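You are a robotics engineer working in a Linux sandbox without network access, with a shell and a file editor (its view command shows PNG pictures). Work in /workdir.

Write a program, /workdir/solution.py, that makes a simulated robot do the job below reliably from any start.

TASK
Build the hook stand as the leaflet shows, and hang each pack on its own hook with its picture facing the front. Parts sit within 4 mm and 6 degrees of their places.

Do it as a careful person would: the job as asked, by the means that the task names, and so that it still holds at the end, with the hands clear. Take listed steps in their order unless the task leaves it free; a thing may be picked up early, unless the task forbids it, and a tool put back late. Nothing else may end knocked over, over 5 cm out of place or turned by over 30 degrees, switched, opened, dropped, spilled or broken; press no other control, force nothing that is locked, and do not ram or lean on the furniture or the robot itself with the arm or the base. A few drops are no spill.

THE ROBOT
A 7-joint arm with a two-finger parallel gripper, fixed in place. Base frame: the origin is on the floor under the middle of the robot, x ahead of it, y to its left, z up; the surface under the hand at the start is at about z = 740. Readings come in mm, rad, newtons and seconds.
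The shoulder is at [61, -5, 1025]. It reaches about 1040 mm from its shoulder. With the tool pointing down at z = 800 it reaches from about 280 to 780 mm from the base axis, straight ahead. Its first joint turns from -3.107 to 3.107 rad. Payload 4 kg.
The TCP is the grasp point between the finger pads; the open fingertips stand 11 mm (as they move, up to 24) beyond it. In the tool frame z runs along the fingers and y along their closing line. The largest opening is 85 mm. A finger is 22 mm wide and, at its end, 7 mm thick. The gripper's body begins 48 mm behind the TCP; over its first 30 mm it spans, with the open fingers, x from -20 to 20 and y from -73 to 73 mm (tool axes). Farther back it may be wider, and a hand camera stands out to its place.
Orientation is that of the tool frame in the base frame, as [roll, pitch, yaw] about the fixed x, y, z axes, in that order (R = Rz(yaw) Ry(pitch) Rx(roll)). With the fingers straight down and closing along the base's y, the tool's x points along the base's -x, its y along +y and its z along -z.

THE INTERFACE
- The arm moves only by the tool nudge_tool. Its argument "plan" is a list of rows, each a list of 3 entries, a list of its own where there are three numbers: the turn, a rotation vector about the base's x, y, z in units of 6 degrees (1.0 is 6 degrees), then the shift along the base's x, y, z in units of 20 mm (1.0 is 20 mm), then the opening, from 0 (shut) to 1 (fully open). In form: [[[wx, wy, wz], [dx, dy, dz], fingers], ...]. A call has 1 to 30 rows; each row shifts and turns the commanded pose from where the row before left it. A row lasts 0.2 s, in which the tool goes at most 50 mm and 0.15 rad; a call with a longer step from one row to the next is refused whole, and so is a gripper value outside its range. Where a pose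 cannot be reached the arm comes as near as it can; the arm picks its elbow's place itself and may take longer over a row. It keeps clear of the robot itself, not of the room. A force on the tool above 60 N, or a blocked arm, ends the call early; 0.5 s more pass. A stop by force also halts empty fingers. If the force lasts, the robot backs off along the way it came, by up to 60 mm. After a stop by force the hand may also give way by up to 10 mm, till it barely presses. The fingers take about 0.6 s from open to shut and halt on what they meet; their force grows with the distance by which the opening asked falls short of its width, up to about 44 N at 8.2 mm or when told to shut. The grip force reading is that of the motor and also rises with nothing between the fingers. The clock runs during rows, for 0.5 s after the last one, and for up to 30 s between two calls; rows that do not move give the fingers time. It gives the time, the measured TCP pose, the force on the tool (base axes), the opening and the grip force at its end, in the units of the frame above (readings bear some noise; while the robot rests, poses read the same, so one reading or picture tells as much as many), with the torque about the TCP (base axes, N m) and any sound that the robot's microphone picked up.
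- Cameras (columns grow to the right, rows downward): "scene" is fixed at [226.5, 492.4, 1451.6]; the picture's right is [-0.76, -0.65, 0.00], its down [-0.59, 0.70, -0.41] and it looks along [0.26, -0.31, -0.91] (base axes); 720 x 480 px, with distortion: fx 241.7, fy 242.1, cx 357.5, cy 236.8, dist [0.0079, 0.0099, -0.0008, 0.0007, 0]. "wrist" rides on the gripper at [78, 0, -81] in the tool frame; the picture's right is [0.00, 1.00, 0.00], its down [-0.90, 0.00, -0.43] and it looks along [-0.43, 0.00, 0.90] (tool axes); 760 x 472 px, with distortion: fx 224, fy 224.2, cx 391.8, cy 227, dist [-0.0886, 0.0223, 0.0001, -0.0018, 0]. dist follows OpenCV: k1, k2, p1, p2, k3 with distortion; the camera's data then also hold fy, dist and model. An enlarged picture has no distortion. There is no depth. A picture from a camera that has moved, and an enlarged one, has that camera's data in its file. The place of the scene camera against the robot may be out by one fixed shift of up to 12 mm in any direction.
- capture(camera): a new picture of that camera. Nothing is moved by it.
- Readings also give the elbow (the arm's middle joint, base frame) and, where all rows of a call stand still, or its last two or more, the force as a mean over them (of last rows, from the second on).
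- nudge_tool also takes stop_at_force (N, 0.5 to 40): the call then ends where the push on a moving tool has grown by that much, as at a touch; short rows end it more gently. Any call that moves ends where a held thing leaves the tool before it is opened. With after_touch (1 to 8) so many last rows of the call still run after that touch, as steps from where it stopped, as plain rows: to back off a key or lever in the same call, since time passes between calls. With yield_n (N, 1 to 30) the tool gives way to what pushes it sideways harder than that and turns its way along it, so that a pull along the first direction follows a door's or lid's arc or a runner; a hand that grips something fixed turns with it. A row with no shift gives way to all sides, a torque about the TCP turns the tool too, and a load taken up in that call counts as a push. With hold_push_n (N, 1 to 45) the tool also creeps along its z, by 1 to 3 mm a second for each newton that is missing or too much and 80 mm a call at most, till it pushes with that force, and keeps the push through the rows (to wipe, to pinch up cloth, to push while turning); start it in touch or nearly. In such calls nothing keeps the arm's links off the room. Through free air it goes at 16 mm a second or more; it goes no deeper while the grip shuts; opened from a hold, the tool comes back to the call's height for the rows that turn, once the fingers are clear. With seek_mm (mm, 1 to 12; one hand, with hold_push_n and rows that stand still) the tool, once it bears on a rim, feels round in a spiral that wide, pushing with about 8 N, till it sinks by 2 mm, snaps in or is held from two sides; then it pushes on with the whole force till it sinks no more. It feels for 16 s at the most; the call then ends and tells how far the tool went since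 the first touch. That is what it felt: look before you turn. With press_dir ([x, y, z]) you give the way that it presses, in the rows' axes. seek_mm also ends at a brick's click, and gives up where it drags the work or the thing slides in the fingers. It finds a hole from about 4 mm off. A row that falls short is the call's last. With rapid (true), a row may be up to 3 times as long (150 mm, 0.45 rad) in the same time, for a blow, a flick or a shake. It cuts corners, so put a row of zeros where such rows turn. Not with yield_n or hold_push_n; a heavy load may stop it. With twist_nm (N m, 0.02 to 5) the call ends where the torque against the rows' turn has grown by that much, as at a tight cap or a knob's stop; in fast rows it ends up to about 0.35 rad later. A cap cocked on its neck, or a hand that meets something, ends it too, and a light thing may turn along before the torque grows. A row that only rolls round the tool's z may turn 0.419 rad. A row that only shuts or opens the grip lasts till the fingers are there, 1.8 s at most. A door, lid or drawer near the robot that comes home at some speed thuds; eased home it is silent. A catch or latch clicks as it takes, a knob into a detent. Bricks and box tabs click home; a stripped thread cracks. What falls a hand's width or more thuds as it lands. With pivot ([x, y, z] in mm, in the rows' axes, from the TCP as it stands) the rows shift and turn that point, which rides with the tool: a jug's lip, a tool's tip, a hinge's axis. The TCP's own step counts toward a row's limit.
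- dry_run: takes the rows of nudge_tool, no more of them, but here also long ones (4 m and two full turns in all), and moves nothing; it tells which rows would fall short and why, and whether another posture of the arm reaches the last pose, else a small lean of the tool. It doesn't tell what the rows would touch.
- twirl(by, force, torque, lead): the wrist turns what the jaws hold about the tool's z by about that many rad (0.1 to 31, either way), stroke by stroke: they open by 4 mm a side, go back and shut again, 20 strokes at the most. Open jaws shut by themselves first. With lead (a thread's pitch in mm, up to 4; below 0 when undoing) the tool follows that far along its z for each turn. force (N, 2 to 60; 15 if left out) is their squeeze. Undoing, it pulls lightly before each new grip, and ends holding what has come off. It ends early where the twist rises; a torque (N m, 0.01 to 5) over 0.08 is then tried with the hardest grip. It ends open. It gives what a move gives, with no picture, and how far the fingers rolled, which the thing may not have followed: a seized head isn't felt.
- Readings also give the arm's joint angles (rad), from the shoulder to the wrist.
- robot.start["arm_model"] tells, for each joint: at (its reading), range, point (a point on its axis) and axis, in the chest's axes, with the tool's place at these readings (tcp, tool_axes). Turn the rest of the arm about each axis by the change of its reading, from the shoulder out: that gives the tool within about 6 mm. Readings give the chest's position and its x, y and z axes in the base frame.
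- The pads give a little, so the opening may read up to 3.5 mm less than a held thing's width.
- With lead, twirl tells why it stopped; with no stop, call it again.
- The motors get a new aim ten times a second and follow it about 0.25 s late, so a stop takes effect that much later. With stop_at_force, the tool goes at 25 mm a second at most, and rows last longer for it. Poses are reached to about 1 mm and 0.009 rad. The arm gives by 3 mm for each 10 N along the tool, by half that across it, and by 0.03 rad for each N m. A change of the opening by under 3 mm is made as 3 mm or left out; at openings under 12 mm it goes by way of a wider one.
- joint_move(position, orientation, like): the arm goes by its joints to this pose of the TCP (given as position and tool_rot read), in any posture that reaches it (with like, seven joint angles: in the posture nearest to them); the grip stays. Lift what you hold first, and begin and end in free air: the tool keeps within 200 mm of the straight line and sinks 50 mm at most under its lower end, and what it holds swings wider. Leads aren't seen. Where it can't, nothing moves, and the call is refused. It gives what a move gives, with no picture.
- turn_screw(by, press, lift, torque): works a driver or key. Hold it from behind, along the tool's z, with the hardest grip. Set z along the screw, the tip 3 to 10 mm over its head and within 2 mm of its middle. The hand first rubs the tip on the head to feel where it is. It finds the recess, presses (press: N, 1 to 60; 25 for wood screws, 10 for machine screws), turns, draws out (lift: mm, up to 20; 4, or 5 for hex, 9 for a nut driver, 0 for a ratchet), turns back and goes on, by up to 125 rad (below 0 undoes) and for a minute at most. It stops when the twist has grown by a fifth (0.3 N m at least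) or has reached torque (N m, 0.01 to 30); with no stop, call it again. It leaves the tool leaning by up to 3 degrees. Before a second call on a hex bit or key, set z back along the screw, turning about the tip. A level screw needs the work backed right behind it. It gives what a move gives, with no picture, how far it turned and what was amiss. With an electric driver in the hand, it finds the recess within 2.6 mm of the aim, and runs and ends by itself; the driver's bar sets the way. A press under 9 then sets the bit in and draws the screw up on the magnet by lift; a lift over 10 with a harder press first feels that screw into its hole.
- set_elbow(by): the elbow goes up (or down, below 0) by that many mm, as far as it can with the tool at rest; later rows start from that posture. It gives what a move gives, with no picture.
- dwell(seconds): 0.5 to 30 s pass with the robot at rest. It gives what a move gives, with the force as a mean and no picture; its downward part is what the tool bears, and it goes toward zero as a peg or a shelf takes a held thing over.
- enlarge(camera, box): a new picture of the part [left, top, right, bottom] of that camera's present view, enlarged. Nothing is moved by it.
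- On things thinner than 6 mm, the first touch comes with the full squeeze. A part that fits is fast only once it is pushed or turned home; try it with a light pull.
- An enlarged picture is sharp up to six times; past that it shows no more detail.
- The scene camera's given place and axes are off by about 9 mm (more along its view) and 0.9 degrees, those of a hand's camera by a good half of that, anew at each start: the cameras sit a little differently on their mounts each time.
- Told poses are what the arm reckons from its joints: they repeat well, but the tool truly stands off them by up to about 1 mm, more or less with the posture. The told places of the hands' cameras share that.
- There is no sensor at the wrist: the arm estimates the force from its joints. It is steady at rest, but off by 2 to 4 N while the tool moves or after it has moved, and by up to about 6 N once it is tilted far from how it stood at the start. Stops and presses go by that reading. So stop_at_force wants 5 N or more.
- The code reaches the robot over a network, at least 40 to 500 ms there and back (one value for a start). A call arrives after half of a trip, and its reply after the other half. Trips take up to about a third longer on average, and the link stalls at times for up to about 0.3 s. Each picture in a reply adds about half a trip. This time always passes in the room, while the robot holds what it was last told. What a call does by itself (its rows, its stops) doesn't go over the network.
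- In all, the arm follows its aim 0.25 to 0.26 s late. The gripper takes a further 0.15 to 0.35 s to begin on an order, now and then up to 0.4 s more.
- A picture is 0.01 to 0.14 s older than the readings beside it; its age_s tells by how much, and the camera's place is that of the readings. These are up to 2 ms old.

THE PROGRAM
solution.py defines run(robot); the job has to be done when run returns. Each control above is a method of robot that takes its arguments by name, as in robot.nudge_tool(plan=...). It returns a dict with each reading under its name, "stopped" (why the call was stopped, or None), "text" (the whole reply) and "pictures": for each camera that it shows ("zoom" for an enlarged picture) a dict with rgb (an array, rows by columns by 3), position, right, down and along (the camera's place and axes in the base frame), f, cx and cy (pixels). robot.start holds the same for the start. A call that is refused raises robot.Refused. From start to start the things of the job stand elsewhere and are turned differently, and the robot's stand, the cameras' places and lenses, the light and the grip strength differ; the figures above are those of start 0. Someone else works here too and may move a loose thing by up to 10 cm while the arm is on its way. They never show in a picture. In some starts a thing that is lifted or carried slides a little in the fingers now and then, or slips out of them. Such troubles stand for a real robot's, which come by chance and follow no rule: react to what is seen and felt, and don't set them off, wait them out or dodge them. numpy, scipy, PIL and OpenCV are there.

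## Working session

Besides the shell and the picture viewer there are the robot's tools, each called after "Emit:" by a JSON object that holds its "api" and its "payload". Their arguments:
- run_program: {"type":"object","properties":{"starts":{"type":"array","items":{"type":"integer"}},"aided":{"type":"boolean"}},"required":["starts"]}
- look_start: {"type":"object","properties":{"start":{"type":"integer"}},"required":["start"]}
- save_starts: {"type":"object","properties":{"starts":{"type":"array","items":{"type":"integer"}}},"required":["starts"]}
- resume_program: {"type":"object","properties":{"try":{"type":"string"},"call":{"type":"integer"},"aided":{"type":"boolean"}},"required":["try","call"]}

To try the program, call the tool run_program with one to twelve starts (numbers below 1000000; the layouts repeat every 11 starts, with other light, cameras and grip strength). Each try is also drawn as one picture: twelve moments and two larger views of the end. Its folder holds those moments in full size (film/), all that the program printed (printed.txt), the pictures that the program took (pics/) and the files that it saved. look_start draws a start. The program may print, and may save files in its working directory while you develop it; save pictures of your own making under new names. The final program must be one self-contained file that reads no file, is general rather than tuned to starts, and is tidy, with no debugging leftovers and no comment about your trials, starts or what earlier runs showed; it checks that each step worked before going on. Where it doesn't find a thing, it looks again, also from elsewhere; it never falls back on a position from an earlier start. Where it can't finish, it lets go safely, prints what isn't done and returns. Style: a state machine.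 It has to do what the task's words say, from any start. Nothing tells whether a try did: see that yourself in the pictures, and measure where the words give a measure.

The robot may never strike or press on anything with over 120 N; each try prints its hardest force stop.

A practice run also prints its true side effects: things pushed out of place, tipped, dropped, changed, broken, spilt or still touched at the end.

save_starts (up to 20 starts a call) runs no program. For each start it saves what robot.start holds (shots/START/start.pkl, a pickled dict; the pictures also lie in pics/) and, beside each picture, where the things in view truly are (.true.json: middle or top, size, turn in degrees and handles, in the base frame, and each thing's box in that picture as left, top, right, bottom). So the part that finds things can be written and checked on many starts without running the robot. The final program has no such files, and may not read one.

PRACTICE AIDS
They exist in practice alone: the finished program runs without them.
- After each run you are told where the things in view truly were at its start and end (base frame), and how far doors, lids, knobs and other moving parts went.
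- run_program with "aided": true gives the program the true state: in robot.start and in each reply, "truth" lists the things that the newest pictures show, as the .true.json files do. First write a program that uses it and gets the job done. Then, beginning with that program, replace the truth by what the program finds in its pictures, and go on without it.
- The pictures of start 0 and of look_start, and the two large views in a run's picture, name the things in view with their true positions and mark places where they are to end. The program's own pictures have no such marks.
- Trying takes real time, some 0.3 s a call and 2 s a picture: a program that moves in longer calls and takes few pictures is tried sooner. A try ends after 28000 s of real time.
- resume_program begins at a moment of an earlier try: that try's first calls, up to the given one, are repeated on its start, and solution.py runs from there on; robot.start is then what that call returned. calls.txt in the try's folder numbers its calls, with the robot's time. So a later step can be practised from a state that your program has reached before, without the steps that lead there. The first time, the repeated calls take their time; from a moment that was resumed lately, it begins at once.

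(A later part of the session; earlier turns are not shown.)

```bash
cd /workdir; cat src/d_wseek.py src/c_arm.py; cat dev/d19.py; cat dev/wrap.py; cat dev/mk.sh
```

```text
# ---------------------------------------------------------------------- fallen things

SCAN_CELLS = 15  # cells of the search grid in a shape's radius


def difference(now, then):
    """How much each pixel differs, from 0 to 1, from an earlier picture from the same place."""
    pixels = np.dstack(np.meshgrid(*map(np.arange, now.size)))
    rays = np.dstack([(pixels - now.centre) / now.focal, np.ones(pixels.shape[:2])])
    rays = rays @ now.pose[:3, :3].T
    ground = now.eye + rays * (TABLE_Z - now.eye[2]) / rays[..., 2:]
    ratio = 2 * np.log(now.tone(1) / sample(then.tone(1), then.project(ground)))
    ratio -= np.median(ratio, axis=(0, 1))
    lighter = ratio.mean(2)
    tinge = np.linalg.norm(ratio - lighter[..., None], axis=2)
    return np.clip(np.max([tinge / 0.12, lighter / 0.25, -lighter / 0.6], axis=0) - 0.6, 0, 1)


class Changes:
    """Where a lost body can be: where it `was`, and where the bench no longer looks as it did."""

    def __init__(self, view, earlier, was):
        self.view = view
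        self.masks = [np.ones(now.rgb.shape[:2]) if was.pose is None
                      else np.maximum(difference(now, then), 1 - uncovered(now, [was]))
                      for now, then in zip(view.pictures, earlier.pictures)]

    def hull(self, points, masks, spread, windows=None):
        """How far the pictures agree on their masks at a two-dimensional array of points.

        A picture has no say on points that lie outside it or outside its window.
        """
        least, views = 1.0, 0
        for index, (picture, mask) in enumerate(zip(self.view.pictures, masks)):
            pixels = picture.project(points)
            seen = picture.inside(pixels)
            if windows:
                seen &= sample(windows[index], pixels) > 0.5
            values = sample(cv2.dilate(mask, np.ones((2 * spread + 1,) * 2)), pixels)
            least, views = np.minimum(least, np.where(seen, values, 1)), views + seen
        return np.float32(least * (views / len(masks)) ** 2)

    def spots(self, colour, known, apart):
        """Yields the places where something of this colour has appeared, the clearest first."""
        cells, heights = self.view.cells, TABLE_Z + np.array([8, 20, 35, 60, 100, 150])
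        windows = [uncovered(picture, known) for picture in self.view.pictures]
        masks = [mask * picture.mask(colour, self.view.white) * window
                 for picture, mask, window in zip(self.view.pictures, self.masks, windows)]
        layers = [cv2.GaussianBlur(self.hull(self.view.level(z), masks, 1, windows), (0, 0),
                                   12 / MAP_CELL) for z in heights]
        best, layer = np.max(layers, 0), np.argmax(layers, 0)
        while best.max() > 0.02:
            cell = np.unravel_index(best.argmax(), best.shape)
            middle = cells[cell]
            for _ in range(6):
                near = np.linalg.norm(cells - middle, axis=2) < apart
                middle = np.average(cells[near], axis=0, weights=best[near])
            yield np.array([*middle, heights[layer[cell]]])
            best[near] = best[cell] = 0


def edge_tensors(picture, others, points, blur):
    """For each point a matrix M: t M t tells how well a line along t there lies on edges.

    The edges of known bodies are left out.
    """
    grain = np.linalg.norm(points.mean((0, 1)) - picture.eye) / picture.focal
    tone = picture.tone(1 if grain > 0.35 else 2)
    across, down = (np.gradient(tone, axis=axis) / grain for axis in (1, 0))
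    field = np.dstack([(across ** 2 - down ** 2).sum(2), 2 * (across * down).sum(2)])
    field = np.float32(field / ((across ** 2 + down ** 2).sum(2, keepdims=True) + 0.25))
    for outline in [line for body in others for line in outlines(body, [picture], others, 2000)]:
        for pixel in np.int32(outline.pixels).tolist():
            cv2.circle(field, pixel, round((3.5 if outline.on_wire else 2.2) / grain), 0, -1)
    pixels = picture.project(points)
    field = sample(cv2.GaussianBlur(field, (0, 0), blur / grain), pixels)
    square, skew = np.moveaxis(field * picture.inside(pixels)[..., None], 2, 0)
    slant = (pixels - picture.centre) / picture.focal
    to_picture = picture.pose[:3, :2].T - slant[..., None] * picture.pose[:3, 2]
    flat = np.stack([-square, -skew, -skew, square], 2).reshape(*square.shape, 2, 2)
    return np.swapaxes(to_picture, 2, 3) @ flat @ to_picture


def attitudes(shape):
    """Rotations that point the shape's long side every way and roll it about that side."""
    long_side_first = np.roll(np.eye(3), np.ptp(shape.corners, axis=0).argmax(), axis=1)
    angles = [(roll, pitch, yaw) for roll, pitch in grid(np.arange(0, 360, 22.5), span(90, 10))
              for yaw in np.arange(0, 360, 360 / max(1, round(36 * math.cos(math.radians(pitch)))))]
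    return Rotation.from_euler("xyz", angles, degrees=True).as_matrix() @ long_side_first


def unlike(shape, rated, apart):
    """Yields bodies at the rated poses, the best first, leaving out near neighbours."""
    given = []
    for rating, pose in sorted(rated, key=lambda entry: -entry[0]):
        body = Body(shape, pose)
        if all(body.distance_to(other) > apart for other in given):
            body.rating = rating
            given.append(body)
            yield body


def scan(shape, spot, pictures, others, changes):
    """Bodies near the spot whose edges lie on new edges: in any attitude, and flat on the bench."""
    cell, reach = shape.radius / SCAN_CELLS, SCAN_CELLS
    floor = max(spot[2] - 2 * shape.radius, TABLE_Z - 2 * cell)
    zs = np.arange(floor, spot[2] + 2 * shape.radius, cell)
    xs, ys = (value + cell * span(2 * reach, 1) for value in spot[:2])
    points = grid(zs, ys, xs)[:, ::-1].reshape(-1, len(xs), 3)
    tensors = sum(edge_tensors(picture, others, points, 0.8 * cell) for picture in pictures)
    changed = changes.hull(points, changes.masks, round(cell / 2)).ravel()
    tensors = ((tensors + 0.1 * np.eye(3)).reshape(-1, 9).T * changed).astype(np.float32, "C")
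    chosen = np.linspace(0, len(shape.points) - 1, 96).astype(int)
    local, axes = shape.points[chosen] - shape.middle, np.abs(shape.tangents[chosen]).argmax(1)
    sights = unit(np.array([spot - picture.eye for picture in pictures]))
    anyhow, flat = [], []
    for rotation in attitudes(shape):
        lines = np.float32(np.einsum("ik,jk->kij", rotation, rotation).reshape(3, 9)) @ tensors
        lines = lines.reshape(3, len(zs), len(ys), len(xs))
        offsets = np.round(local @ rotation.T / cell).astype(int)
        middle = np.array([reach, reach, 2 - offsets[:, 2].min()])
        layers = len(zs) - reach - middle[2]
        if layers <= 0:
            continue
        total = sum(lines[axis, z:z + layers, y:y + 2 * reach + 1, x:x + 2 * reach + 1]
                    for axis, (x, y, z) in zip(axes.tolist(), (offsets + middle).tolist()))
        on_view = (1 - (sights @ rotation) ** 2).sum(0)[axes].sum()
        level = np.abs(rotation[2]).max() > 0.99 and floor < TABLE_Z
        for rated, sums in [(anyhow, total), (flat, total[:1])][:2 if level else 1]:
            x, y, z = middle + np.unravel_index(sums.argmax(), sums.shape)[::-1]
            pose = shift(xs[x], ys[y], zs[z])
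            pose[:3, :3] = rotation
            rated.append((sums.max() / math.sqrt(on_view), pose @ shift(*-shape.middle)))
    return [body for rated, count in ((anyhow, 20), (flat, 14))
            for body in itertools.islice(unlike(shape, rated, 4 * cell), count)]

# ------------------------------------------------------------------------------- arm

SHOULDER = np.array([60.0, 0.0, 1025.0])
UPPER_ARM, FOREARM, WRIST_TO_TCP = 420.8, 314.3, 309.5
FULL_STRETCH, WRIST_BEND = 727.0, 1.97
LEFTMOST, LEFTMOST_HIGH = 110, 84  # bearings beyond which the robot's own mast is in the way
POINT_DOWN = turn(Y_AXIS, 180)


def bearing(point):
    """Direction of a point from the arm's first axis, in degrees."""
    return math.degrees(math.atan2(point[1] - SHOULDER[1], point[0] - SHOULDER[0]))


def radius_of(point):
    return math.hypot(point[0] - SHOULDER[0], point[1] - SHOULDER[1])


def around(direction, radius, z):
    """The pose at this bearing and radius from the first axis, x pointing outward."""
    return shift(*SHOULDER[:2]) @ turn(Z_AXIS, direction) @ shift(radius, 0, z)


def posture(tool):
    """Joint angles with the elbow up, and how far the wrist is from the shoulder."""
    wrist = tool[:3, 3] - WRIST_TO_TCP * tool[:3, 2] - SHOULDER
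    stretch = np.linalg.norm(wrist)
    cosine = (stretch ** 2 - UPPER_ARM ** 2 - FOREARM ** 2) / (2 * UPPER_ARM * FOREARM)
    q1 = math.atan2(wrist[1], wrist[0])
    q4 = math.acos(np.clip(cosine, -1, 1))
    q2 = math.acos(wrist[2] / stretch) - math.atan2(
        FOREARM * math.sin(q4), UPPER_ARM + FOREARM * math.cos(q4))
    hand = (twist([0, 0, 0, 0, -q2 - q4, 0]) @ twist([0, 0, 0, 0, 0, -q1]) @ tool)[:3, :3]
    q5 = -math.atan2(hand[1, 2], hand[0, 2])
    q6 = math.acos(np.clip(hand[2, 2], -1, 1))
    q7 = math.atan2(hand[2, 1], hand[2, 0])
    return np.array([q1, q2, 0.0, q4, q5, q6, q7]), stretch


def tool_at(q):
    """The inverse of posture."""
    arm = twist([*SHOULDER, 0, 0, q[0]]) @ twist([0, 0, 0, 0, q[1], 0]) @ shift(z=UPPER_ARM)
    arm = arm @ twist([0, 0, 0, 0, q[3], 0]) @ shift(z=FOREARM) @ twist([0, 0, 0, 0, 0, -q[4]])
    return arm @ twist([0, 0, 0, 0, q[5], 0]) @ twist([0, 0, WRIST_TO_TCP, 0, 0, math.pi - q[6]])


def ease(tool):
    """How far a pose is inside the arm's limits, in mm or in half degrees."""
    q, stretch = posture(tool)
    spare = min(2.45 - q[3], 2.3 - abs(q[4]), q[5] - 0.3, WRIST_BEND - q[5], 2.92 - abs(q[6]))
    return min(FULL_STRETCH - stretch, 2 * math.degrees(spare), 2 * (LEFTMOST - math.degrees(q[0])))


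class Arm:
    """Moves the tool through poses and keeps track of the commanded pose."""

    def __init__(self, robot):
        self.robot = robot
        self._read(robot.start)
        self.aim = self.pose.copy()
        self.opening = min(self.width, FULL_OPENING)

    def _read(self, reply):
        self.pose = shift(*reply["position"])
        self.pose[:3, :3] = Rotation.from_euler("xyz", reply["tool_rot"]).as_matrix()
        self.width = reply["grip_width"]
        self.squeeze = reply["finger_force"]
        self.force = np.array(reply["force"])
        self.joints = np.array(reply["joint angles"])

    @property
    def hand(self):
        return hand_at(self.pose, min(self.width, FULL_OPENING))

    @property
    def askew(self):
        """Whether the joints have drifted far from the posture with the elbow up."""
        return np.abs(self.joints - posture(self.pose)[0]).max() > 0.9

    def _row(self, a, b):
        return [(rotation_between(a, b) / math.radians(6)).tolist(),
                ((b[:3, 3] - a[:3, 3]) / 20).tolist(), self.opening / FULL_OPENING]

    def move(self, poses, step=35.0, guard=None, settle=2):
        """Goes through the poses.  Returns False where it was stopped on the way."""
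        dense = subdivide([self.aim, *poses], step, min(7.5, step * 0.4))
        dense += [dense[-1]] * settle
        options = {"stop_at_force": guard} if guard else {}
        for first in range(0, len(dense), 30):
            chunk = [self.aim] + dense[first:first + 30]
            reply = self.robot.nudge_tool(
                plan=[self._row(a, b) for a, b in zip(chunk, chunk[1:])], **options)
            self._read(reply)
            self.aim = chunk[-1]
            distance, angle = gap(self.aim, self.pose)
            if reply["stopped"] or distance > 12 or angle > 4:
                self.aim = self.pose.copy()
                return False
        if not guard:
            self.aim = blend(self.aim, self.pose, 1.0 if distance > 2 or angle > 0.8 else 0.25)
        return True

    def set_opening(self, opening):
        self.opening = float(np.clip(opening, 0, FULL_OPENING))
        self._read(self.robot.nudge_tool(plan=[self._row(self.aim, self.aim)] * 2))

    def raise_elbow(self):
        self._read(self.robot.set_elbow(by=250))
        self.aim = self.pose.copy()

    def unwind(self, tool):
        """Goes by the joints to this pose, with the elbow up, if there is such a way."""
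        with contextlib.suppress(self.robot.Refused):
            self._read(self.robot.joint_move(
                position=tool[:3, 3].tolist(),
                orientation=Rotation.from_matrix(tool[:3, :3]).as_euler("xyz").tolist(),
                like=posture(tool)[0].tolist()))
            self.aim = self.pose.copy()

exec(open('/workdir/dev/lib.py').read())
run='036_start65'; M=mount_of('037_start65'); mount_of=lambda r:M
B=load_survey('037_start65',14); first=B.view
for p,s in zip(B.posts,(0,1)): p.pose,p.holder,p.slot,p.home=B.place(POST_KIND,s),B.foot,s,True
B.bar.pose,B.bar.holder,B.bar.home=B.place(BAR_KIND,0),B.foot,True
for p,s in zip(B.hooks,(2,1,0)): p.pose,p.holder,p.slot,p.home=B.place(HOOK_KIND,s),B.foot,s,True
h=B.hooks[2]; J=Job.__new__(Job); J.bench=B
def rel(f,ref): d=inverse(ref)@f.pose; return f'r{f.rating:.2f} v{f.on_view:.0f} m{f.merit:.1f} {d[:3,3].round(1)} {np.degrees(rotation_between(np.eye(4),d)).round(1)}'
if __name__=='__main__':
    pic=load_pic(run,211,14); keep=h.pose; h.pose=shift(z=38)@h.pose
    for t in (B.bar,B.foot):
        for fr in ON_STAND: print(t.name,fr,rel(locate(t,shift(*t.middle),fr,[pic],B.bodies(t),6),t.pose))
        print('  measure',rel(J.measure(t,shift(*t.middle),ON_STAND,pic),t.pose))
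    h.pose=keep; g=B.packs[1]; g.pose,g.holder=B.place(PACK_KIND,1),B.foot
    true=Body(HOOK,keep@shift(12.5,-2,3))
    view=TopView([load_pic(run,n) for n in (282,284,286)],B.white); h.lose()
    ch=Changes(view,first,Body(HOOK,B.block.pose@BLOCK_RAIL[2]))
    print('spots',[s.round() for s in itertools.islice(ch.spots('steel',[o for o in B.parts if o.pose is not None],HOOK.radius),6)],true.middle)
    ims=[]
    for ns in ((288,290,293),(338,341,344)):
        P=[load_pic(run,n) for n in ns]; place=B.open_places(h)
        f=locate(true,shift(*true.middle),(3,3,3,5,5,5),P,B.bodies(),6); print('near truth',rel(f,keep),[round(f.clearance(o),1) for o in B.bodies() if f.clearance(o)<3],[round(agreement(f,[p],B.bodies())[0],2) for p in P])
        ims+=[overlay(p,[f],B.bodies()) for p in P]
        G=scan(HOOK,place[0].middle,P,B.bodies(),ch); print('scan best dist',sorted((round(x.distance_to(f)),i) for i,x in enumerate(G))[:3])
        r=identify(h,place[0].middle,P,B.bodies(),ch,place); print('identify',r and rel(r,keep))
    sheet(ims,3,0.85)


# ======================= development wrapper =======================
import pickle, time, traceback, os
np.set_printoptions(precision=1, suppress=True, linewidth=200)
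_LOG = open('log.txt', 'w'); _N = [0]; _TRUTH = {}
_print = print
def _log(*a): _print(*a, file=_LOG, flush=True)
def print(*a): _print(*a); _log('PRINT', *a)
class _Spy:
    def __init__(s, r): s.r = r; s.start = r.start; s.Refused = r.Refused; s.n = 0; s.t = 0
    def __getattr__(s, name):
        def call(**k):
            rep = getattr(s.r, name)(**k); s.n += 1
            if rep.get('truth'): _TRUTH['t'] = rep['truth']
            if 'position' in rep and name != 'enlarge':
                s.t = rep['time_s']
                T = shift(*rep['position']); T[:3, :3] = Rotation.from_euler('xyz', rep['tool_rot']).as_matrix()
                snd = [l for l in rep['text'].split('\n') if 'sound' in l.lower() or 'hear' in l.lower()]
                _log(f"   #{s.n} t{s.t:.0f} {name[:5]} n{len(k.get('plan', []))} g{k.get('stop_at_force')} p{np.array(rep['position'])} F{np.array(rep['force'])} w{rep['grip_width']} f{rep['finger_force']} dq{np.abs(np.array(rep['joint angles']) - posture(T)[0]).max():.2f} e{ease(T):.0f}", rep['stopped'] or '', *snd)
            return rep
        return call
def _overlay(pic, body, others):
    im = pic.rgb[:, :, ::-1].copy()
    for u in [u for o in outlines(body, [pic], others, 3000) for u in o.pixels]: cv2.circle(im, (int(round(u[0] * 8)), int(round(u[1] * 8))), 7, (255, 255, 0), -1, 8, 3)
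    return im
_WIDE = [0]; _wide = Camera.wide
def _w(self):
    p = _wide(self); _WIDE[0] = p.focal; return p
Camera.wide = _w
_measure = Job.measure
def _m(self, thing, frame, freedom, picture, *a):
    f = _measure(self, thing, frame, freedom, picture, *a); _N[0] += 1
    d = inverse(thing.pose) @ f.pose
    _log(f" {'w' if abs(picture.focal - _WIDE[0]) < 0.01 else 'm'}{_N[0]} {thing.name} r{f.rating:.2f} v{f.on_view:.0f} f{picture.focal:.0f} d{d[:3, 3]} {np.degrees(rotation_between(np.eye(4), d))} at{f.middle}")
    tr = None
    if _TRUTH.get('t'):
        key = {'po': 'post', 'cr': 'crossbar', 'fo': 'foot', 'bl': 'bag clip', 'gr': 'jar label', 'pu': 'sachet', 'ho': 'hook block' if 'block' in thing.name else 'loop hook'}[thing.name[:2]]
        c = sorted([t for t in _TRUTH['t'] if key in t['name']], key=lambda t: np.linalg.norm(f.middle - t['centre']))
        if c:
            tr = c[0]; e = f.middle - tr['centre']
            if abs(picture.focal - _WIDE[0]) > 0.01 or np.abs(e).max() > 5: _log(f"      err{e} tilt {math.degrees(math.acos(min(1, abs(f.pose[2, 2])))):.1f}/{tr['tilt']} yaw {heading(f.pose):.0f}/{tr['yaw']:.0f}")
    others = self.bench.bodies(thing)
    if abs(picture.focal - _WIDE[0]) > 0.01 or f.rating < 0.66:
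        cv2.imwrite(f'm{_N[0]:03d}.jpg', _overlay(picture, f, others), [1, 85])
    names = {id(v): k for k, v in globals().items() if isinstance(v, Shape)}
    if not hasattr(picture, 'tag'):
        picture.tag = _N[0]; cv2.imwrite(f'p{_N[0]:03d}.jpg', picture.rgb[:, :, ::-1], [1, 97])
    pickle.dump(dict(pic=picture.tag, pose=picture.pose, focal=picture.focal, centre=picture.centre, tool=picture.hand[0].pose, width=self.arm.width, name=thing.name, shape=names[id(thing.shape)], guess=thing.pose, found=f.pose, rating=f.rating, frame=frame, freedom=freedom, white=self.bench.white, truth=tr, others=[(names[id(o.shape)], o.pose) for o in others]), open(f'm{_N[0]:03d}.pkl', 'wb'))
    return f
Job.measure = _m
_identify = identify
def identify(part, spot, pictures, others, changes, places):
    f = _identify(part, spot, pictures, others, changes, places); _N[0] += 1
    key = {'po': 'post', 'cr': 'crossbar', 'bl': 'bag clip', 'gr': 'jar label', 'pu': 'sachet', 'ho': 'loop hook'}[part.name[:2]]
    tr = sorted([t for t in _TRUTH.get('t', []) if key in t['name']], key=lambda t: np.linalg.norm(spot - t['centre']))[:1]
    _log(f' seek{_N[0]} {part.name} spot {spot} n{len(pictures)}', f and f'r{f.rating:.2f} at {f.middle} tilt {math.degrees(math.acos(np.clip(f.pose[2, 2], -1, 1))):.0f}', [(t['centre'], t['tilt']) for t in tr])
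    cv2.imwrite(f's{_N[0]:03d}.jpg', np.hstack([cv2.resize(_overlay(p, f, others) if f else p.rgb[:, :, ::-1], (570, 354)) for p in pictures]), [1, 85])
    return f
_front = faces_front
def faces_front(*a):
    v = _front(*a); _log(' facing', a[0].name, v); return v
def _wrap(name):
    fn = getattr(Job, name)
    def w(self):
        t0 = time.process_time()
        _log(name.upper(), self.part.name if self.part else '')
        r = fn(self)
        if name == 'choose' and r is State.PUSH: _log('  plan push slot None', self.part.name, self.plan.start[:3, 3], self.plan.end[:3, 3], self.plan.start[:3, 2])
        if name == 'choose' and r in (State.APPROACH, State.CARRY):
            g = self.plan.grasp
            _log(f'  plan {self.part.name} slot {self.plan.slot} lean {math.degrees(math.acos(min(1, abs(g.pose[2, 2])))):.0f} cost {g.cost} w{g.width} open {self.plan.take}/{self.plan.leave}', '' if self.plan.spot is None else f'spot {self.plan.spot[:3, 3]} up {self.plan.spot[2, :3]}')
        if name == 'park' and _TRUTH.get('t'):
            self.camera.wide()
        if name in ('park', 'survey') and _TRUTH.get('t'):
            _log('   TRUE', [(t['name'][:9], [int(v) for v in t['centre']], int(t['yaw']), t['tilt']) for t in _TRUTH['t'] if any(k in t['name'] for k in ('post', 'bar', 'loop', 'pack', 'foot'))])
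        if name == 'calibrate': _log('  place', self.camera.place[:3, 3])
        if name == 'survey':
            _log('  ', [(getattr(b, 'name', 'leaflet'), b.middle.round().tolist(), round(heading(b.pose))) for b in self.bench.bodies() if not getattr(b, 'holder', None)])
            pickle.dump(dict(white=self.view.white, pics=[dict(rgb=cv2.imencode('.jpg', p.rgb, [1, 97])[1], pose=p.pose, focal=p.focal, centre=p.centre, tool=p.hand[0].pose, width=self.arm.width) for p in self.view.pictures], bodies=[(b.name, b.pose, b.holder and b.holder.name, b.slot) for b in (self.bench.foot, self.bench.block, *self.bench.parts)], leaflets=[l.pose for l in self.bench.leaflets], truth=_TRUTH.get('t')), open(f'survey{self.robot.n}.pkl', 'wb'))
        if time.process_time() - t0 > 4: _log(f'  cpu {time.process_time() - t0:.1f}')
        return r
    setattr(Job, name, w)
for _s in State:
    if _s is not State.DONE: _wrap(_s.name.lower())
_FORCED = __FORCED__
_DROPS = {}
_travel = Job.travel
def _t(self, target, watch=False):
    if self.load and watch and _DROPS.get(self.part.name, 2) < 1 and self.plan.slot is not None:
        share = _DROPS.pop(self.part.name); paths = self.paths_to(target)
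        if paths:
            path = subdivide([self.arm.aim] + paths[0][1:] + paths[1][1:] + paths[2][1:], 35, 7.5); k = max(1, int(len(path) * share))
            a = self.arm; ask = a.opening; rows = []; chunk = [a.aim] + path[:k + 2]
            for i, (p, q) in enumerate(zip(chunk, chunk[1:])):
                a.opening = ask if i < k - 1 else self.plan.grasp.width + 8; rows.append(a._row(p, q))
            rows += [a._row(chunk[-1], chunk[-1])] * 4
            if len(rows) > 30: self.robot.nudge_tool(plan=rows[:-30][:30])
            a._read(self.robot.nudge_tool(plan=rows[-30:])); a.aim = a.pose.copy(); a.set_opening(ask)
            print(f'FORCED {self.part.name} at {share:.2f} from {carry(a.pose @ self.load.pose, self.part.shape.middle)}'); self.go([])
    return _travel(self, target, watch)
Job.travel = _t
_go = Job.go
def _g(self, poses, **o):
    if self.load and o.get('step') == 6 and o.get('settle') == 3 and _DROPS.get(self.part.name, 0) >= 1:
        share = _DROPS.pop(self.part.name) - 1; a = self.arm; ask = a.opening
        path = subdivide([a.aim] + list(poses), 2, 2); a.move(path[:max(1, int(len(path) * share))], step=6, guard=o['guard'])
        a.set_opening(self.plan.grasp.width + 8); a.set_opening(self.plan.grasp.width + 8); a.set_opening(ask)
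        print(f'FORCED {self.part.name} in insertion at {share:.2f}')
    return _go(self, poses, **o)
Job.go = _g
def run(robot):
    rng = np.random.default_rng(int(abs(robot.start['position'][1]) * 10 + robot.start['pictures']['wrist']['rgb'][::50, ::50].sum()))
    for names in [('post 1', 'post 2'), ('crossbar',), ('hook 1', 'hook 2', 'hook 3'), ('blue pack', 'green pack', 'purple pack')]:
        if rng.uniform() < _FORCED: _DROPS[names[rng.integers(len(names))]] = rng.uniform(0.05, 0.95) if rng.uniform() > __INSERT__ else rng.uniform(1, 1.6)
    try: Job(_Spy(robot)).run()
    except Exception: _log(traceback.format_exc()); raise
#!/bin/bash
cd /workdir; cat src/*.py dev/wrap.py | sed "s/__FORCED__/${1:-0}/; s/__INSERT__/${2:-0}/" > solution.py; python3 -m py_compile solution.py; awk 'length>100{print FILENAME": "FNR}' src/*.py
```

```bash
cd /workdir; ls; ls tries 2>/dev/null | tail -30; cat dev/lib.py; cat dev/d16.py; cat src/d_vision.py | sed -n 1,150p
```

```text
__pycache__
dev
pics
runs
shots
solution.py
src
start0
v
import pickle,sys,time,glob
_src=''.join(open(f).read() for f in sorted(glob.glob('/workdir/src/*.py')))
exec(compile(_src,'all','exec'))
np.set_printoptions(precision=2,suppress=True,linewidth=180)
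def tpose(t,off=(0,0,0)):
    return shift(t['centre'][0],t['centre'][1],t['foot_top_z'][0])@turn(Z_AXIS,t['yaw'])@shift(*off)
def yaw_of(p): return math.degrees(math.atan2(p[1,0],p[0,0]))
def overlay(pic,bodies,others=()):
    im=pic.rgb[:,:,::-1].copy()
    for b in bodies:
        for u in [u for o in outlines(b,[pic],[x for x in list(bodies)+list(others) if x is not b],4000) for u in o.pixels]: cv2.circle(im,(int(round(u[0]*8)),int(round(u[1]*8))),6,(255,255,0),-1,8,3)
    return im
def sheet(ims,cols,sc,out='a'):
    ims=[cv2.resize(i,(int(760*sc),int(473*sc)),interpolation=cv2.INTER_AREA) for i in ims]
    while len(ims)%cols: ims.append(ims[0]*0)
    cv2.imwrite(f'/workdir/v/{out}.jpg',np.vstack([np.hstack(ims[i:i+cols]) for i in range(0,len(ims),cols)]),[1,92])

def load_m(run,n):
    d=pickle.load(open(f'/workdir/runs/{run}/m{n:03d}.pkl','rb'))
    pic=Picture.__new__(Picture); pic.rgb=cv2.imread(f'/workdir/runs/{run}/p{d["pic"]:03d}.jpg')[:,:,::-1].copy()
    pic.pose=d['pose']; pic.focal=d['focal']; pic.centre=d['centre']; pic.size=np.array(pic.rgb.shape[1::-1]); pic._tones={}; pic._masks={}
    pic.hand=[hand_at(d['tool'],min(85,d['width']))]
    d['body']=Body(globals()[d['shape']],d['guess']); d['oth']=[Body(globals()[n],p) for n,p in d['others']]; d['picture']=pic
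    return d
def remeasure(run,ns,show=True,cols=3,sc=0.62):
    ims=[]
    for n in ns:
        d=load_m(run,n); t0=time.time(); f=locate(d['body'],d['frame'],d['freedom'],[d['picture']],d['oth']); e=inverse(d['guess'])@f.pose
        print(n,d['name'],f'old {d["rating"]:.2f} new {f.rating:.2f} v{f.on_view:.0f}',e[:3,3].round(1),np.degrees(rotation_between(np.eye(4),e)).round(1),f.middle.round(1),f'{time.time()-t0:.2f}s')
        ims.append(overlay(d['picture'],[f],d['oth']))
    if show: sheet(ims,cols,sc)
def unpack(d,mount=np.eye(4)):
    p=Picture.__new__(Picture); p.rgb=cv2.imdecode(d['rgb'],1); p.pose=d['pose']@mount; p.focal=d['focal']; p.centre=d['centre']; p.size=np.array(p.rgb.shape[1::-1]); p._tones={}; p._masks={}
    p.hand=[hand_at(d['tool'],min(85,d['width']))]; return p
import json
def _told(j):
    T=shift(*j['position']); T[:3,:3]=Rotation.from_matrix(np.transpose([j['right'],j['down'],j['along']])).as_matrix(); return T
def _zooms(run): return sorted(glob.glob(f'/workdir/runs/{run}/pics/*_zoom.json'))
def _file(run,call):
    calls=[int(l.split()[0]) for l in open(f'/workdir/runs/{run}/calls.txt') if 'enlarge' in l]; return _zooms(run)[calls.index(call)]
def mount_of(run):
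    f=sorted(glob.glob(f'/workdir/runs/{run}/survey*.pkl'),key=lambda s:int(s.split('survey')[-1][:-4]))[0]; n=int(f.split('survey')[-1][:-4])
    p=pickle.load(open(f,'rb'))['pics'][-1]; j=json.load(open(_file(run,n))); assert abs(j['f']-p['focal'])<0.1
    return inverse(_told(j))@p['pose'], inverse(p['tool'])@p['pose']
def load_pic(run,n,width=85):
    m,place=mount_of(run); f=_file(run,n); j=json.load(open(f))
    j['rgb']=cv2.imread(f[:-4]+'png')[:,:,::-1].copy(); pose=_told(j)@m
    return Picture(j,pose,[hand_at(pose@inverse(place),width)])
def load_survey(run,n):
    D=pickle.load(open(f'/workdir/runs/{run}/survey{n}.pkl','rb')); B=Bench(); names={t.name:t for t in B.things}
    for name,pose,holder,slot in D['bodies']:
        t=names[name]; t.pose=pose; t.holder=names.get(holder); t.slot=slot; t.home=t.holder is B.foot
    B.leaflets=[Body(LEAFLET,p) for p in D['leaflets']]; B.white=D['white']; B.view=TopView([unpack(p) for p in D['pics']],D['white']); B.truth=D['truth']
    return B
exec(open('/workdir/dev/lib.py').read())
import re
def hull_of(view):
    wood=np.uint8(view.share('wood',TABLE_Z)>0.6); wood=cv2.morphologyEx(wood,cv2.MORPH_OPEN,np.ones((5,5),np.uint8))
    n,lab,st,_=cv2.connectedComponentsWithStats(wood); k=1+st[1:,4].argmax()
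    return cv2.convexHull(np.float32(view.cells[lab==k]))
rows=[]
for d in sorted(glob.glob('/workdir/runs/0[23]*')):
    run=d.split('/')[-1]
    try: L=open(d+'/log.txt').read().split('\n')
    except Exception: continue
    ns=sorted(int(f.split('survey')[-1][:-4]) for f in glob.glob(d+'/survey*.pkl'))
    H=None
    for i,l in enumerate(L):
        m=re.match(r'PRINT (\w+): the (.*) has left',l)
        if not m: continue
        if H is None:
            try: H=hull_of(load_survey(run,ns[0]).view)
            except Exception: break
        forced=any('FORCED' in x for x in L[i-3:i]); p=next(re.search(r' p\[([^\]]*)\]',x).group(1) for x in L[i::-1] if ' p[' in x); p=np.array(p.split(),float)
        at=next((re.search(r'at \[([^\]]*)\]',x).group(1) for x in L[i:] if x.startswith(' seek') and m.group(2) in x and ' at [' in x),None)
        at=None if at is None else np.array(at.split(),float)
        e=lambda q: round(cv2.pointPolygonTest(H,(float(q[0]),float(q[1])),True))
        rows.append((m.group(2)[:2] if 'pack' not in m.group(2) else 'pa',run,m.group(1),'F' if forced else 'n',round(p[2]),e(p),None if at is None else round(math.dist(p[:2],at[:2])),None if at is None else e(at)))
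for r in sorted(rows): print(*r)


# ---------------------------------------------------------------------------- vision

# Hue (degrees), saturation and brightness (share of white) of each colour.
COLOURS = {
    "yellow": ((48, 75), (0.55, 1), (0.45, 9)),
    "red": ((-18, 10), (0.38, 1), (0.15, 9)),
    "blue": ((198, 238), (0.45, 1), (0.12, 9)),
    "green": ((100, 150), (0.45, 1), (0.12, 9)),
    "purple": ((248, 292), (0.35, 1), (0.12, 9)),
    "pine": ((31, 52), (0.15, 0.65), (0.62, 9)),
    "wood": ((12, 42), (0.18, 0.8), (0.2, 0.8)),
    "pale": ((-30, 330), (0, 0.17), (0.55, 9)),
    "steel": ((-30, 330), (0, 0.3), (0.2, 9)),
}
MAP_CELL = 3.0
HOUSING = 15.0  # within this distance of its lens, the hand hides nothing from its camera
CHANCE_RATING = 0.35  # what an outline in a wrong place can reach


def sample(image, pixels):
    """Values of the image at a two-dimensional array of pixel positions."""
    return cv2.remap(image, pixels.astype(np.float32), None, cv2.INTER_LINEAR,
                     borderMode=cv2.BORDER_REPLICATE)


def white_of(pictures):
    """The colour that white things have under this light."""
    rgb = np.vstack([picture.rgb[::4, ::4].reshape(-1, 3) for picture in pictures])
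    rgb = rgb[rgb.max(1) < 252]
    return np.median(rgb[rgb.min(1) >= np.percentile(rgb.min(1), 88)], axis=0)


class Picture:
    """An undistorted picture from the hand camera; `hand` lists what hides parts of it."""

    def __init__(self, shot, pose, hand):
        self.rgb, self.pose, self.hand = shot["rgb"], pose, hand
        self.focal, self.centre = shot["f"], np.array([shot["cx"], shot["cy"]])
        self.size = np.array(self.rgb.shape[1::-1])
        self._tones, self._masks = {}, {}

    @property
    def eye(self):
        return self.pose[:3, 3]

    def project(self, points):
        seen = carry(inverse(self.pose), points)
        return self.centre + self.focal * seen[..., :2] / np.maximum(seen[..., 2:], 1.0)

    def inside(self, pixels, margin=4):
        return ((pixels > margin) & (pixels < self.size - 1 - margin)).all(-1)

    def tone(self, blur):
        if blur not in self._tones:
            self._tones[blur] = cv2.GaussianBlur(np.sqrt(self.rgb + np.float32(4)), (0, 0), blur)
        return self._tones[blur]

    def mask(self, colour, white):
        if colour not in self._masks:
            self._masks[colour] = self._classify(colour, white)
        return self._masks[colour]

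    def _classify(self, colour, white):
        balanced = (self.tone(1) ** 2 - 4) / np.float32(white)
        hsv = cv2.cvtColor(np.maximum(balanced, 0), cv2.COLOR_RGB2HSV)
        hsv[..., 0] = (hsv[..., 0] + 30) % 360 - 30
        low, high = np.transpose(COLOURS["wood"])
        bench = hsv[((hsv >= low) & (hsv <= high)).all(2)]
        low, high = np.transpose(COLOURS[colour])
        if colour == "pine" and len(bench):  # yellower and lighter than the bench
            low[[0, 2]] = np.median(bench[:, 0]) + 3.5, np.median(bench[:, 2]) * 1.08
        return ((hsv >= low) & (hsv <= high)).all(2).astype(np.float32)

    def unhidden(self, points, bodies):
        """Indices of the points that are in the picture with nothing in front."""
        index = np.flatnonzero(self.inside(self.project(points)))
        for body in [*bodies, *self.hand]:
            index = index[~body.blocks(self.eye, points[index], HOUSING * (body in self.hand))]
        return index


class Camera:
    """Takes enlarged pictures with the hand camera; `place` is its pose in the tool frame."""

    def __init__(self, robot, arm):
        self.robot, self.arm = robot, arm
        shot = robot.start["pictures"]["wrist"]
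        told = shift(*shot["position"])
        axes = np.transpose([shot["right"], shot["down"], shot["along"]])
        told[:3, :3] = Rotation.from_matrix(axes).as_matrix()
        self.place = inverse(arm.pose) @ told
        self.lens = np.array([[shot["f"], 0, shot["cx"]], [0, shot["fy"], shot["cy"]], [0, 0, 1]])
        self.distortion = np.array(shot["dist"], float)
        self.size = np.array(shot["rgb"].shape[1::-1])

    def _enlarge(self, seen, margin):
        """The enlarged shot round these points of the camera's frame."""
        seen = np.column_stack([seen[:, :2], np.maximum(seen[:, 2], 20)])
        pixels = cv2.projectPoints(seen, np.zeros(3), np.zeros(3), self.lens, self.distortion)[0]
        pixels = np.clip(pixels[:, 0], 0, self.size)
        size = np.clip(np.ptp(pixels, axis=0) + 2 * margin, self.size / 6, self.size)
        corner = np.clip((pixels.min(0) + pixels.max(0) - size) / 2, 0, self.size - size)
        reply = self.robot.enlarge(camera="wrist", box=[int(v) for v in (*corner, *corner + size)])
        return reply["pictures"]["zoom"]

    def close_up(self, points, margin=14):
        shot = self._enlarge(carry(inverse(self.arm.pose @ self.place), points), margin)
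        return Picture(shot, self.arm.pose @ self.place, [self.arm.hand])

    def wide(self):
        """A picture of the whole field that the fingers leave free."""
        return self.close_up(carry(self.arm.pose @ self.place, grid([0], [-105, 9], [100])), 0)

    def fingers(self):
        """A picture of the open fingers, posed in the tool frame."""
        return Picture(self._enlarge(carry(inverse(self.place), PADS.corners), 24), self.place, [])


class Outline:
    """The edges of a body that a picture should show."""

    on_wire = False
    vagueness = 0.15  # how far, in mm, such a line may be seen from where it is
    least_blur = 0.0

    def __init__(self, picture, body, others, limit=400):
        shape = body.shape
        chosen = shape.on_wire == self.on_wire
        points = carry(body.pose, shape.points[chosen])
        index = picture.unhidden(points, [body, *others])
        stride = max(1, math.ceil(len(index) / limit))
        index = index[::stride]
        tangents = shape.tangents[chosen][index] @ body.pose[:3, :3].T
        self.picture, self.points = picture, points[index]
        self.pixels = picture.project(self.points)
        ahead = picture.project(self.points + 0.1 * tangents) - self.pixels
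        self.along = unit(ahead)
        self.normals = self.along @ [[0, 1], [-1, 0]]
        self.grain = carry(inverse(picture.pose), self.points)[:, 2] / picture.focal
        # Each sample counts by its length on view.  A line against the background counts
        # more than one between two faces, and a printed one counts most.
        sight = unit(self.points - picture.eye)
        backed = np.all([body.blocks(picture.eye, self.points + 60 * sight
                                     + side * unit(np.cross(tangents, sight)))
                         for side in (-0.8, 0.8)], axis=0)
        length = np.linalg.norm(ahead, axis=1) * 10 * self.grain * shape.spacing * stride
        self.weights = length * np.select([shape.printed[chosen][index], backed], [2.5, 0.35], 1)
```

View /workdir/start0/pics/000_scene.png

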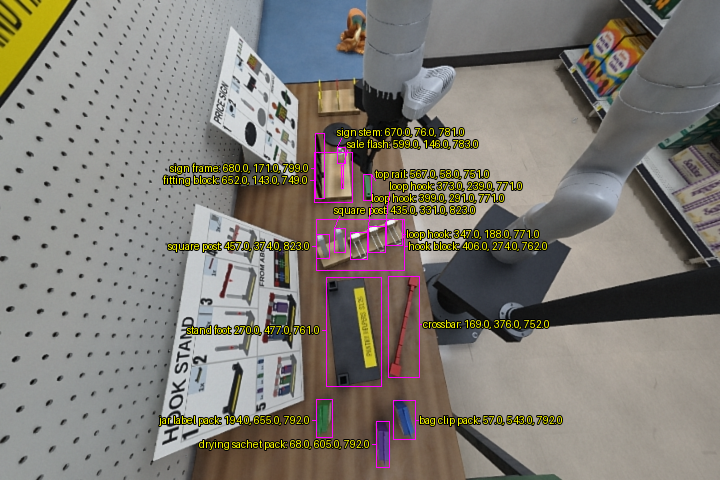

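```bash
cd /workdir; export OMP_NUM_THREADS=1; timeout 550 python3 dev/d16.py 2>&1 | tail -80
```

```text
cr 022_start9 CARRY n 990 177 18 177
cr 024_start34 CARRY n 972 213 9 220
cr 030_start39 CARRY F 970 117 17 101
cr 030_start41 CARRY F 908 79 1 80
cr 032_start53 CARRY F 984 216 21 238
cr 032_start54 CARRY n 901 119 39 81
cr 032_start54 GRIP n 785 120 0 120
cr 033_start57 INSERT F 927 248 None None
cr 033_start58 INSERT F 927 237 None None
cr 033_start59 INSERT F 926 186 None None
cr 033_start60 INSERT F 927 222 None None
cr 034_start61 INSERT F 927 221 1 222
cr 034_start62 INSERT F 927 217 2 216
ho 030_start39 CARRY F 979 206 81 264
ho 030_start41 CARRY F 973 204 100 111
ho 032_start53 CARRY F 976 211 172 120
ho 032_start53 CARRY n 813 57 58 115
ho 032_start54 CARRY F 982 264 137 258
ho 032_start54 CARRY n 970 146 142 262
ho 032_start55 CARRY F 980 230 21 242
ho 032_start56 CARRY F 978 174 50 174
ho 032_start56 CARRY n 977 226 199 53
ho 034_start62 CARRY n 875 83 25 69
ho 034_start62 CARRY n 974 40 None None
ho 034_start62 GRIP n 829 151 30 149
ho 034_start62 INSERT F 929 248 27 233
pa 021_start10 CARRY n 1177 232 99 278
pa 021_start8 CARRY n 951 116 None None
pa 024_start34 CARRY n 945 125 5 127
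pa 024_start37 CARRY n 949 90 6 92
pa 030_start39 CARRY F 994 54 74 -18
pa 030_start41 CARRY F 1014 173 121 55
pa 032_start54 CARRY F 1016 192 14 179
pa 032_start55 CARRY F 1004 181 149 142
pa 034_start62 INSERT F 879 218 29 192
po 021_start10 CARRY n 1081 189 65 147
po 021_start9 CARRY n 1074 138 85 123
po 021_start9 CARRY n 1078 184 69 212
po 024_start39 GRIP n 927 229 1 228
po 030_start39 CARRY F 1079 234 107 176
po 030_start41 CARRY F 1078 227 23 229
po 032_start53 CARRY F 1078 239 37 255
po 032_start54 CARRY F 1061 178 102 91
po 032_start54 CARRY n 1028 213 13 213
po 032_start55 CARRY F 1082 274 70 237
po 033_start57 INSERT F 928 263 3 262
po 033_start58 CARRY F 962 214 3 216
po 033_start60 INSERT F 926 264 2 265
po 034_start61 INSERT F 927 154 2 152
po 034_start62 INSERT F 926 252 3 254
po 037_start65 CARRY n 1081 253 24 267
```

```bash
cd /workdir; sed -n 150,366p src/d_vision.py; ls runs | tail -30
```

```text
    def _blur(self, millimetres):
        pixels = max(millimetres, self.least_blur) / np.median(self.grain)
        return 2 ** int(np.clip(np.log2(pixels), 0, 3))

    def _contrast(self, look, pixels, way, apart):
        return np.linalg.norm(look(pixels + apart * way) - look(pixels - apart * way), axis=2)

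    def support(self, motions, tolerance):
        """For each motion of the body, the length of outline that then lies on edges."""
        blur = self._blur(tolerance * 0.7)
        look = functools.partial(sample, self.picture.tone(blur))
        moved = self.points @ motions[:, :3, :3].transpose(0, 2, 1) + motions[:, None, :3, 3]
        pixels = self.picture.project(moved)
        across, along = (self._contrast(look, pixels, way, 1.3 * blur)
                         for way in (self.normals, self.along))
        contrast = np.maximum(across - along, 0)
        return (contrast / (contrast + 1.2) * self.picture.inside(pixels)) @ self.weights

    def offsets(self, reach):
        """How far (mm) the likeliest edge lies from each sample, and how clear it is."""
        def look(pixels):
            return sum(sample(tone, pixels + k * self.along) for k in (-3, -1, 1, 3)) / 4

        blur = self._blur(reach / 3)
        tone = self.picture.tone(blur)
        limit = max(2.5 * blur, reach / np.median(self.grain))
        steps = span(limit + 0.5 * blur, blur / 2)
        line = self.pixels + steps[:, None, None] * self.normals
        slope = self._contrast(look, line, self.normals, blur).T
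        before, here, after, steps = slope[:, :-2], slope[:, 1:-1], slope[:, 2:], steps[1:-1]
        merit = ((here > before) & (here >= after)) * np.minimum(here, 1.5)
        merit = merit * np.exp(-1.5 * (steps / limit) ** 2)
        best = np.arange(len(merit)), merit.argmax(1)
        bend = np.minimum(before[best] - 2 * here[best] + after[best], -1e-6)
        offset = steps[best[1]] + np.clip(0.25 * (before[best] - after[best]) / bend, -1, 1) * blur
        return offset * self.grain, np.clip((here[best] - 0.15) / 0.5, 0, 1) * (merit[best] > 0)

    def slopes(self, frame):
        """How the samples move across their edges with a twist of this frame."""
        camera = self.picture.pose
        skew = -((self.pixels - self.picture.centre) * self.normals).sum(1) / self.picture.focal
        push = np.column_stack([self.normals, skew]) @ camera[:3, :3].T @ frame[:3, :3]
        return np.hstack([push, np.cross(carry(inverse(frame), self.points), push)])


class WireOutline(Outline):
    """The wires of a body; they show as streaks that differ from what lies on either side."""

    on_wire = True
    vagueness = 0.35
    least_blur = 1.0

    def _contrast(self, look, pixels, way, apart):
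        middle, aside = look(pixels), way * np.maximum(3 / self.grain, 2 * apart)[:, None]
        return np.minimum(*(np.linalg.norm(look(pixels + side * aside) - middle, axis=2)
                            for side in (-1, 1)))


def outlines(body, pictures, others, limit=400):
    sorts = (Outline, WireOutline) if body.shape.on_wire.any() else (Outline,)
    found = [sort(picture, body, others, limit) for picture in pictures for sort in sorts]
    return [outline for outline in found if len(outline.points) >= 6]


def agreement(body, pictures, others):
    """The share of the body's outline that lies on edges, and the length on view.

    Lines across count as much as lines along, so a long thing cannot slide unnoticed.
    """
    rated = total = 0.0
    for picture in pictures:
        eased = Body(body.shape, body.pose)
        if len(pictures) > 1:  # far-apart views disagree by a millimetre or two
            refine(eased, shift(*body.middle), np.array([2, 2, 2, 0, 0, 0.01]), [picture],
                   others, (3, 2))
        found, sought = np.eye(2), 2 * np.eye(2)
        for outline in outlines(eased, [picture], others, 800):
            offset, clarity = outline.offsets(4 * outline.vagueness + 2 * np.median(outline.grain))
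            scatter = np.hypot(max(2 * outline.vagueness, body.shape.radius / 240),
                               0.9 * outline.grain)
            hit = clarity * np.exp(-0.5 * (offset / scatter) ** 2)
            found = found + (outline.normals.T * outline.weights * hit) @ outline.normals
            sought = sought + (outline.normals.T * outline.weights) @ outline.normals
        length = np.trace(sought) - 4
        rated += length * math.sqrt(np.linalg.det(found) / np.linalg.det(sought))
        total += length
    return rated / max(total, 1.0), total


def refine(body, frame, freedom, pictures, others, reaches):
    """Draws the body onto the edges by twists of `frame` about as large as `freedom`."""
    prior, total = 1 / (freedom + 1e-6) ** 2, np.zeros(6)
    for reach in reaches:
        rows = [np.zeros((0, 9))]
        for outline in outlines(body, pictures, others):
            offset, clarity = outline.offsets(reach)
            noise = np.hypot(outline.vagueness, 0.5 * outline.grain)
            rows.append(np.column_stack([
                outline.slopes(frame), offset, np.maximum(reach / 3, 2 * noise),
                clarity * outline.weights / (20 * noise ** 2)]))
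        rows = np.vstack(rows)
        slopes, (offset, scale, trust), step = rows[:, :6], rows[:, 6:].T, np.zeros(6)
        for softness in (3, 2, 1.5, 1, 1, 1):
            weight = trust / (1 + ((offset - slopes @ step) / (softness * scale)) ** 2) ** 2
            step = np.linalg.solve((slopes.T * weight) @ slopes + np.diag(prior),
                                   (slopes.T * weight) @ offset - prior * total)
        total += step
        body.pose = frame @ twist(step) @ inverse(frame) @ body.pose


def distinct(twists, support, count, apart):
    """The best supported twists that are no near neighbours of better ones."""
    twists, chosen = twists[np.argsort(-support)], []
    while len(twists) and len(chosen) < count:
        chosen.append(twists[0])
        twists = twists[(np.abs(twists - twists[0]) > apart).any(1)]
    return np.array(chosen)


def locate(body, frame, freedom, pictures, others, rivals=1):
    """Searches round the body's pose for its outline.  Returns the body as found, rated.

    `freedom` gives the shifts (mm) along and the turns (degrees) about the axes of `frame`.
    The search runs from coarse to fine; `rivals` guesses are followed to the end.
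    """
    def motions(twists):
        moves = np.tile(np.eye(4), (len(twists), 1, 1))
        moves[:, :3, :3] = Rotation.from_rotvec(twists[:, 3:]).as_matrix()
        moves[:, :3, 3] = twists[:, :3]
        return frame @ moves @ inverse(frame)

    freedom = np.array([*freedom[:3], *np.radians(freedom[3:])])
    lever = np.linalg.norm(carry(body.pose, body.shape.points) - frame[:3, 3], axis=1).max()
    scales = np.array([1, 1, 1, *[1.5 / lever] * 3])
    step = 0.8
    while np.prod([len(span(f, step * s)) for f, s in zip(freedom, scales)]) > 2500:
        step *= 1.15
    twists = grid(*[span(f, step * s) for f, s in zip(freedom, scales)])
    views = outlines(body, pictures, others, 160)
    while True:
        moves = motions(twists)
        support = sum((view.support(moves, step) for view in views), np.zeros(len(twists)))
        support *= 1 - 0.03 * ((twists / (freedom + 1e-6)) ** 2).sum(1)
        if step <= 1.2:
            break
        step /= 2
        nearby = grid(*[[-step * s, 0, step * s] if f > step * s else [0]
                        for f, s in zip(freedom, scales)])
        best = distinct(twists, support, max(4, 2500 // len(nearby)), 2.5 * step * scales)
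        twists = np.unique((best[:, None] + nearby).reshape(-1, 6).round(6), axis=0)
    guesses = [Body(body.shape, move @ body.pose)
               for move in motions(distinct(twists, support, rivals, 2 * scales))]
    for guess in guesses:
        refine(guess, frame, freedom, pictures, others, (1.5, 1.0, 0.7, 0.5))
        guess.rating, guess.on_view = agreement(guess, pictures, others)
        guess.merit = (guess.rating - CHANCE_RATING) * math.sqrt(guess.on_view)
    return max(guesses, key=lambda guess: guess.merit)


def uncovered(picture, bodies):
    """A mask of the pixels that lie off these bodies."""
    mask = np.ones(picture.rgb.shape[:2], np.float32)
    for body in bodies:
        for box in body.shape.boxes:
            corners = np.int32(picture.project(carry(body.pose, grid(*box))))
            cv2.fillConvexPoly(mask, cv2.convexHull(corners), 0)
        for pixel in np.int32(picture.project(carry(body.pose, body.shape.points))).tolist():
            cv2.circle(mask, pixel, 4, 0, -1)
    return mask


class TopView:
    """A map of the bench, made by laying the pictures onto level planes."""

    def __init__(self, pictures, white):
        self.pictures, self.white = pictures, white
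        eyes = np.array([picture.eye[:2] for picture in pictures])
        self.origin = eyes.min(0) - 400
        xs, ys = (np.arange(a, b, MAP_CELL) for a, b in zip(self.origin, eyes.max(0) + 400))
        self.cells = np.dstack(np.meshgrid(xs, ys))

    def level(self, z):
        return np.dstack([self.cells, np.full(self.cells.shape[:2], z)])

    def share(self, colour, z, known=()):
        """For each cell at this height, the share of its views with the colour or a known body."""
        hits = views = 0.0
        for picture in self.pictures:
            pixels = picture.project(self.level(z))
            seen = picture.inside(pixels, 0)
            mask = np.maximum(picture.mask(colour, self.white), 1 - uncovered(picture, known))
            hits, views = hits + seen * sample(mask, pixels), views + seen
        return np.float32(hits / np.maximum(views, 1))

    def look_up(self, layer, points):
        return sample(layer, (points[None, :, :2] - self.origin) / MAP_CELL)[0]

    def patches(self, colour, z, length, width, count):
        """Poses of the best matches for a level rectangle of this colour."""
        share = self.share(colour, z)
        offsets = span(math.hypot(length, width) / 2 + 18, MAP_CELL)
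        x, y = np.meshgrid(offsets, offsets)
        angles = np.arange(0, 180, min(15, 600 / length))
        matches = []
        for angle in np.radians(angles):
            beyond = np.maximum(np.abs(x * np.cos(angle) + y * np.sin(angle)) - length / 2,
                                np.abs(y * np.cos(angle) - x * np.sin(angle)) - width / 2)
            core, rim = beyond <= 0, (beyond > 3) & (beyond < 15)
            matches.append(cv2.filter2D(share, -1, np.float32(core / core.sum() - rim / rim.sum())))
        best, turned = np.max(matches, 0), np.argmax(matches, 0)
        poses = []
        while len(poses) < count and best.max() > 0.12:
            cell = np.unravel_index(best.argmax(), best.shape)
            poses.append(shift(*self.cells[cell], z) @ turn(Z_AXIS, angles[turned[cell]]))
            best[np.linalg.norm(self.cells - self.cells[cell], axis=2) < 0.6 * length] = 0
        return poses
029_start0
030_start39
030_start41
031_start50
031_start51
031_start52
032_start53
032_start54
032_start55
032_start56
033_start57
033_start58
033_start59
033_start60
034_start61
034_start62
035_start63
036_start64
036_start65
036_start66
036_start67
036_start68
036_start69
036_start70
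036_start71
036_start72
036_start73
036_start74
037_start65
037_start69
```

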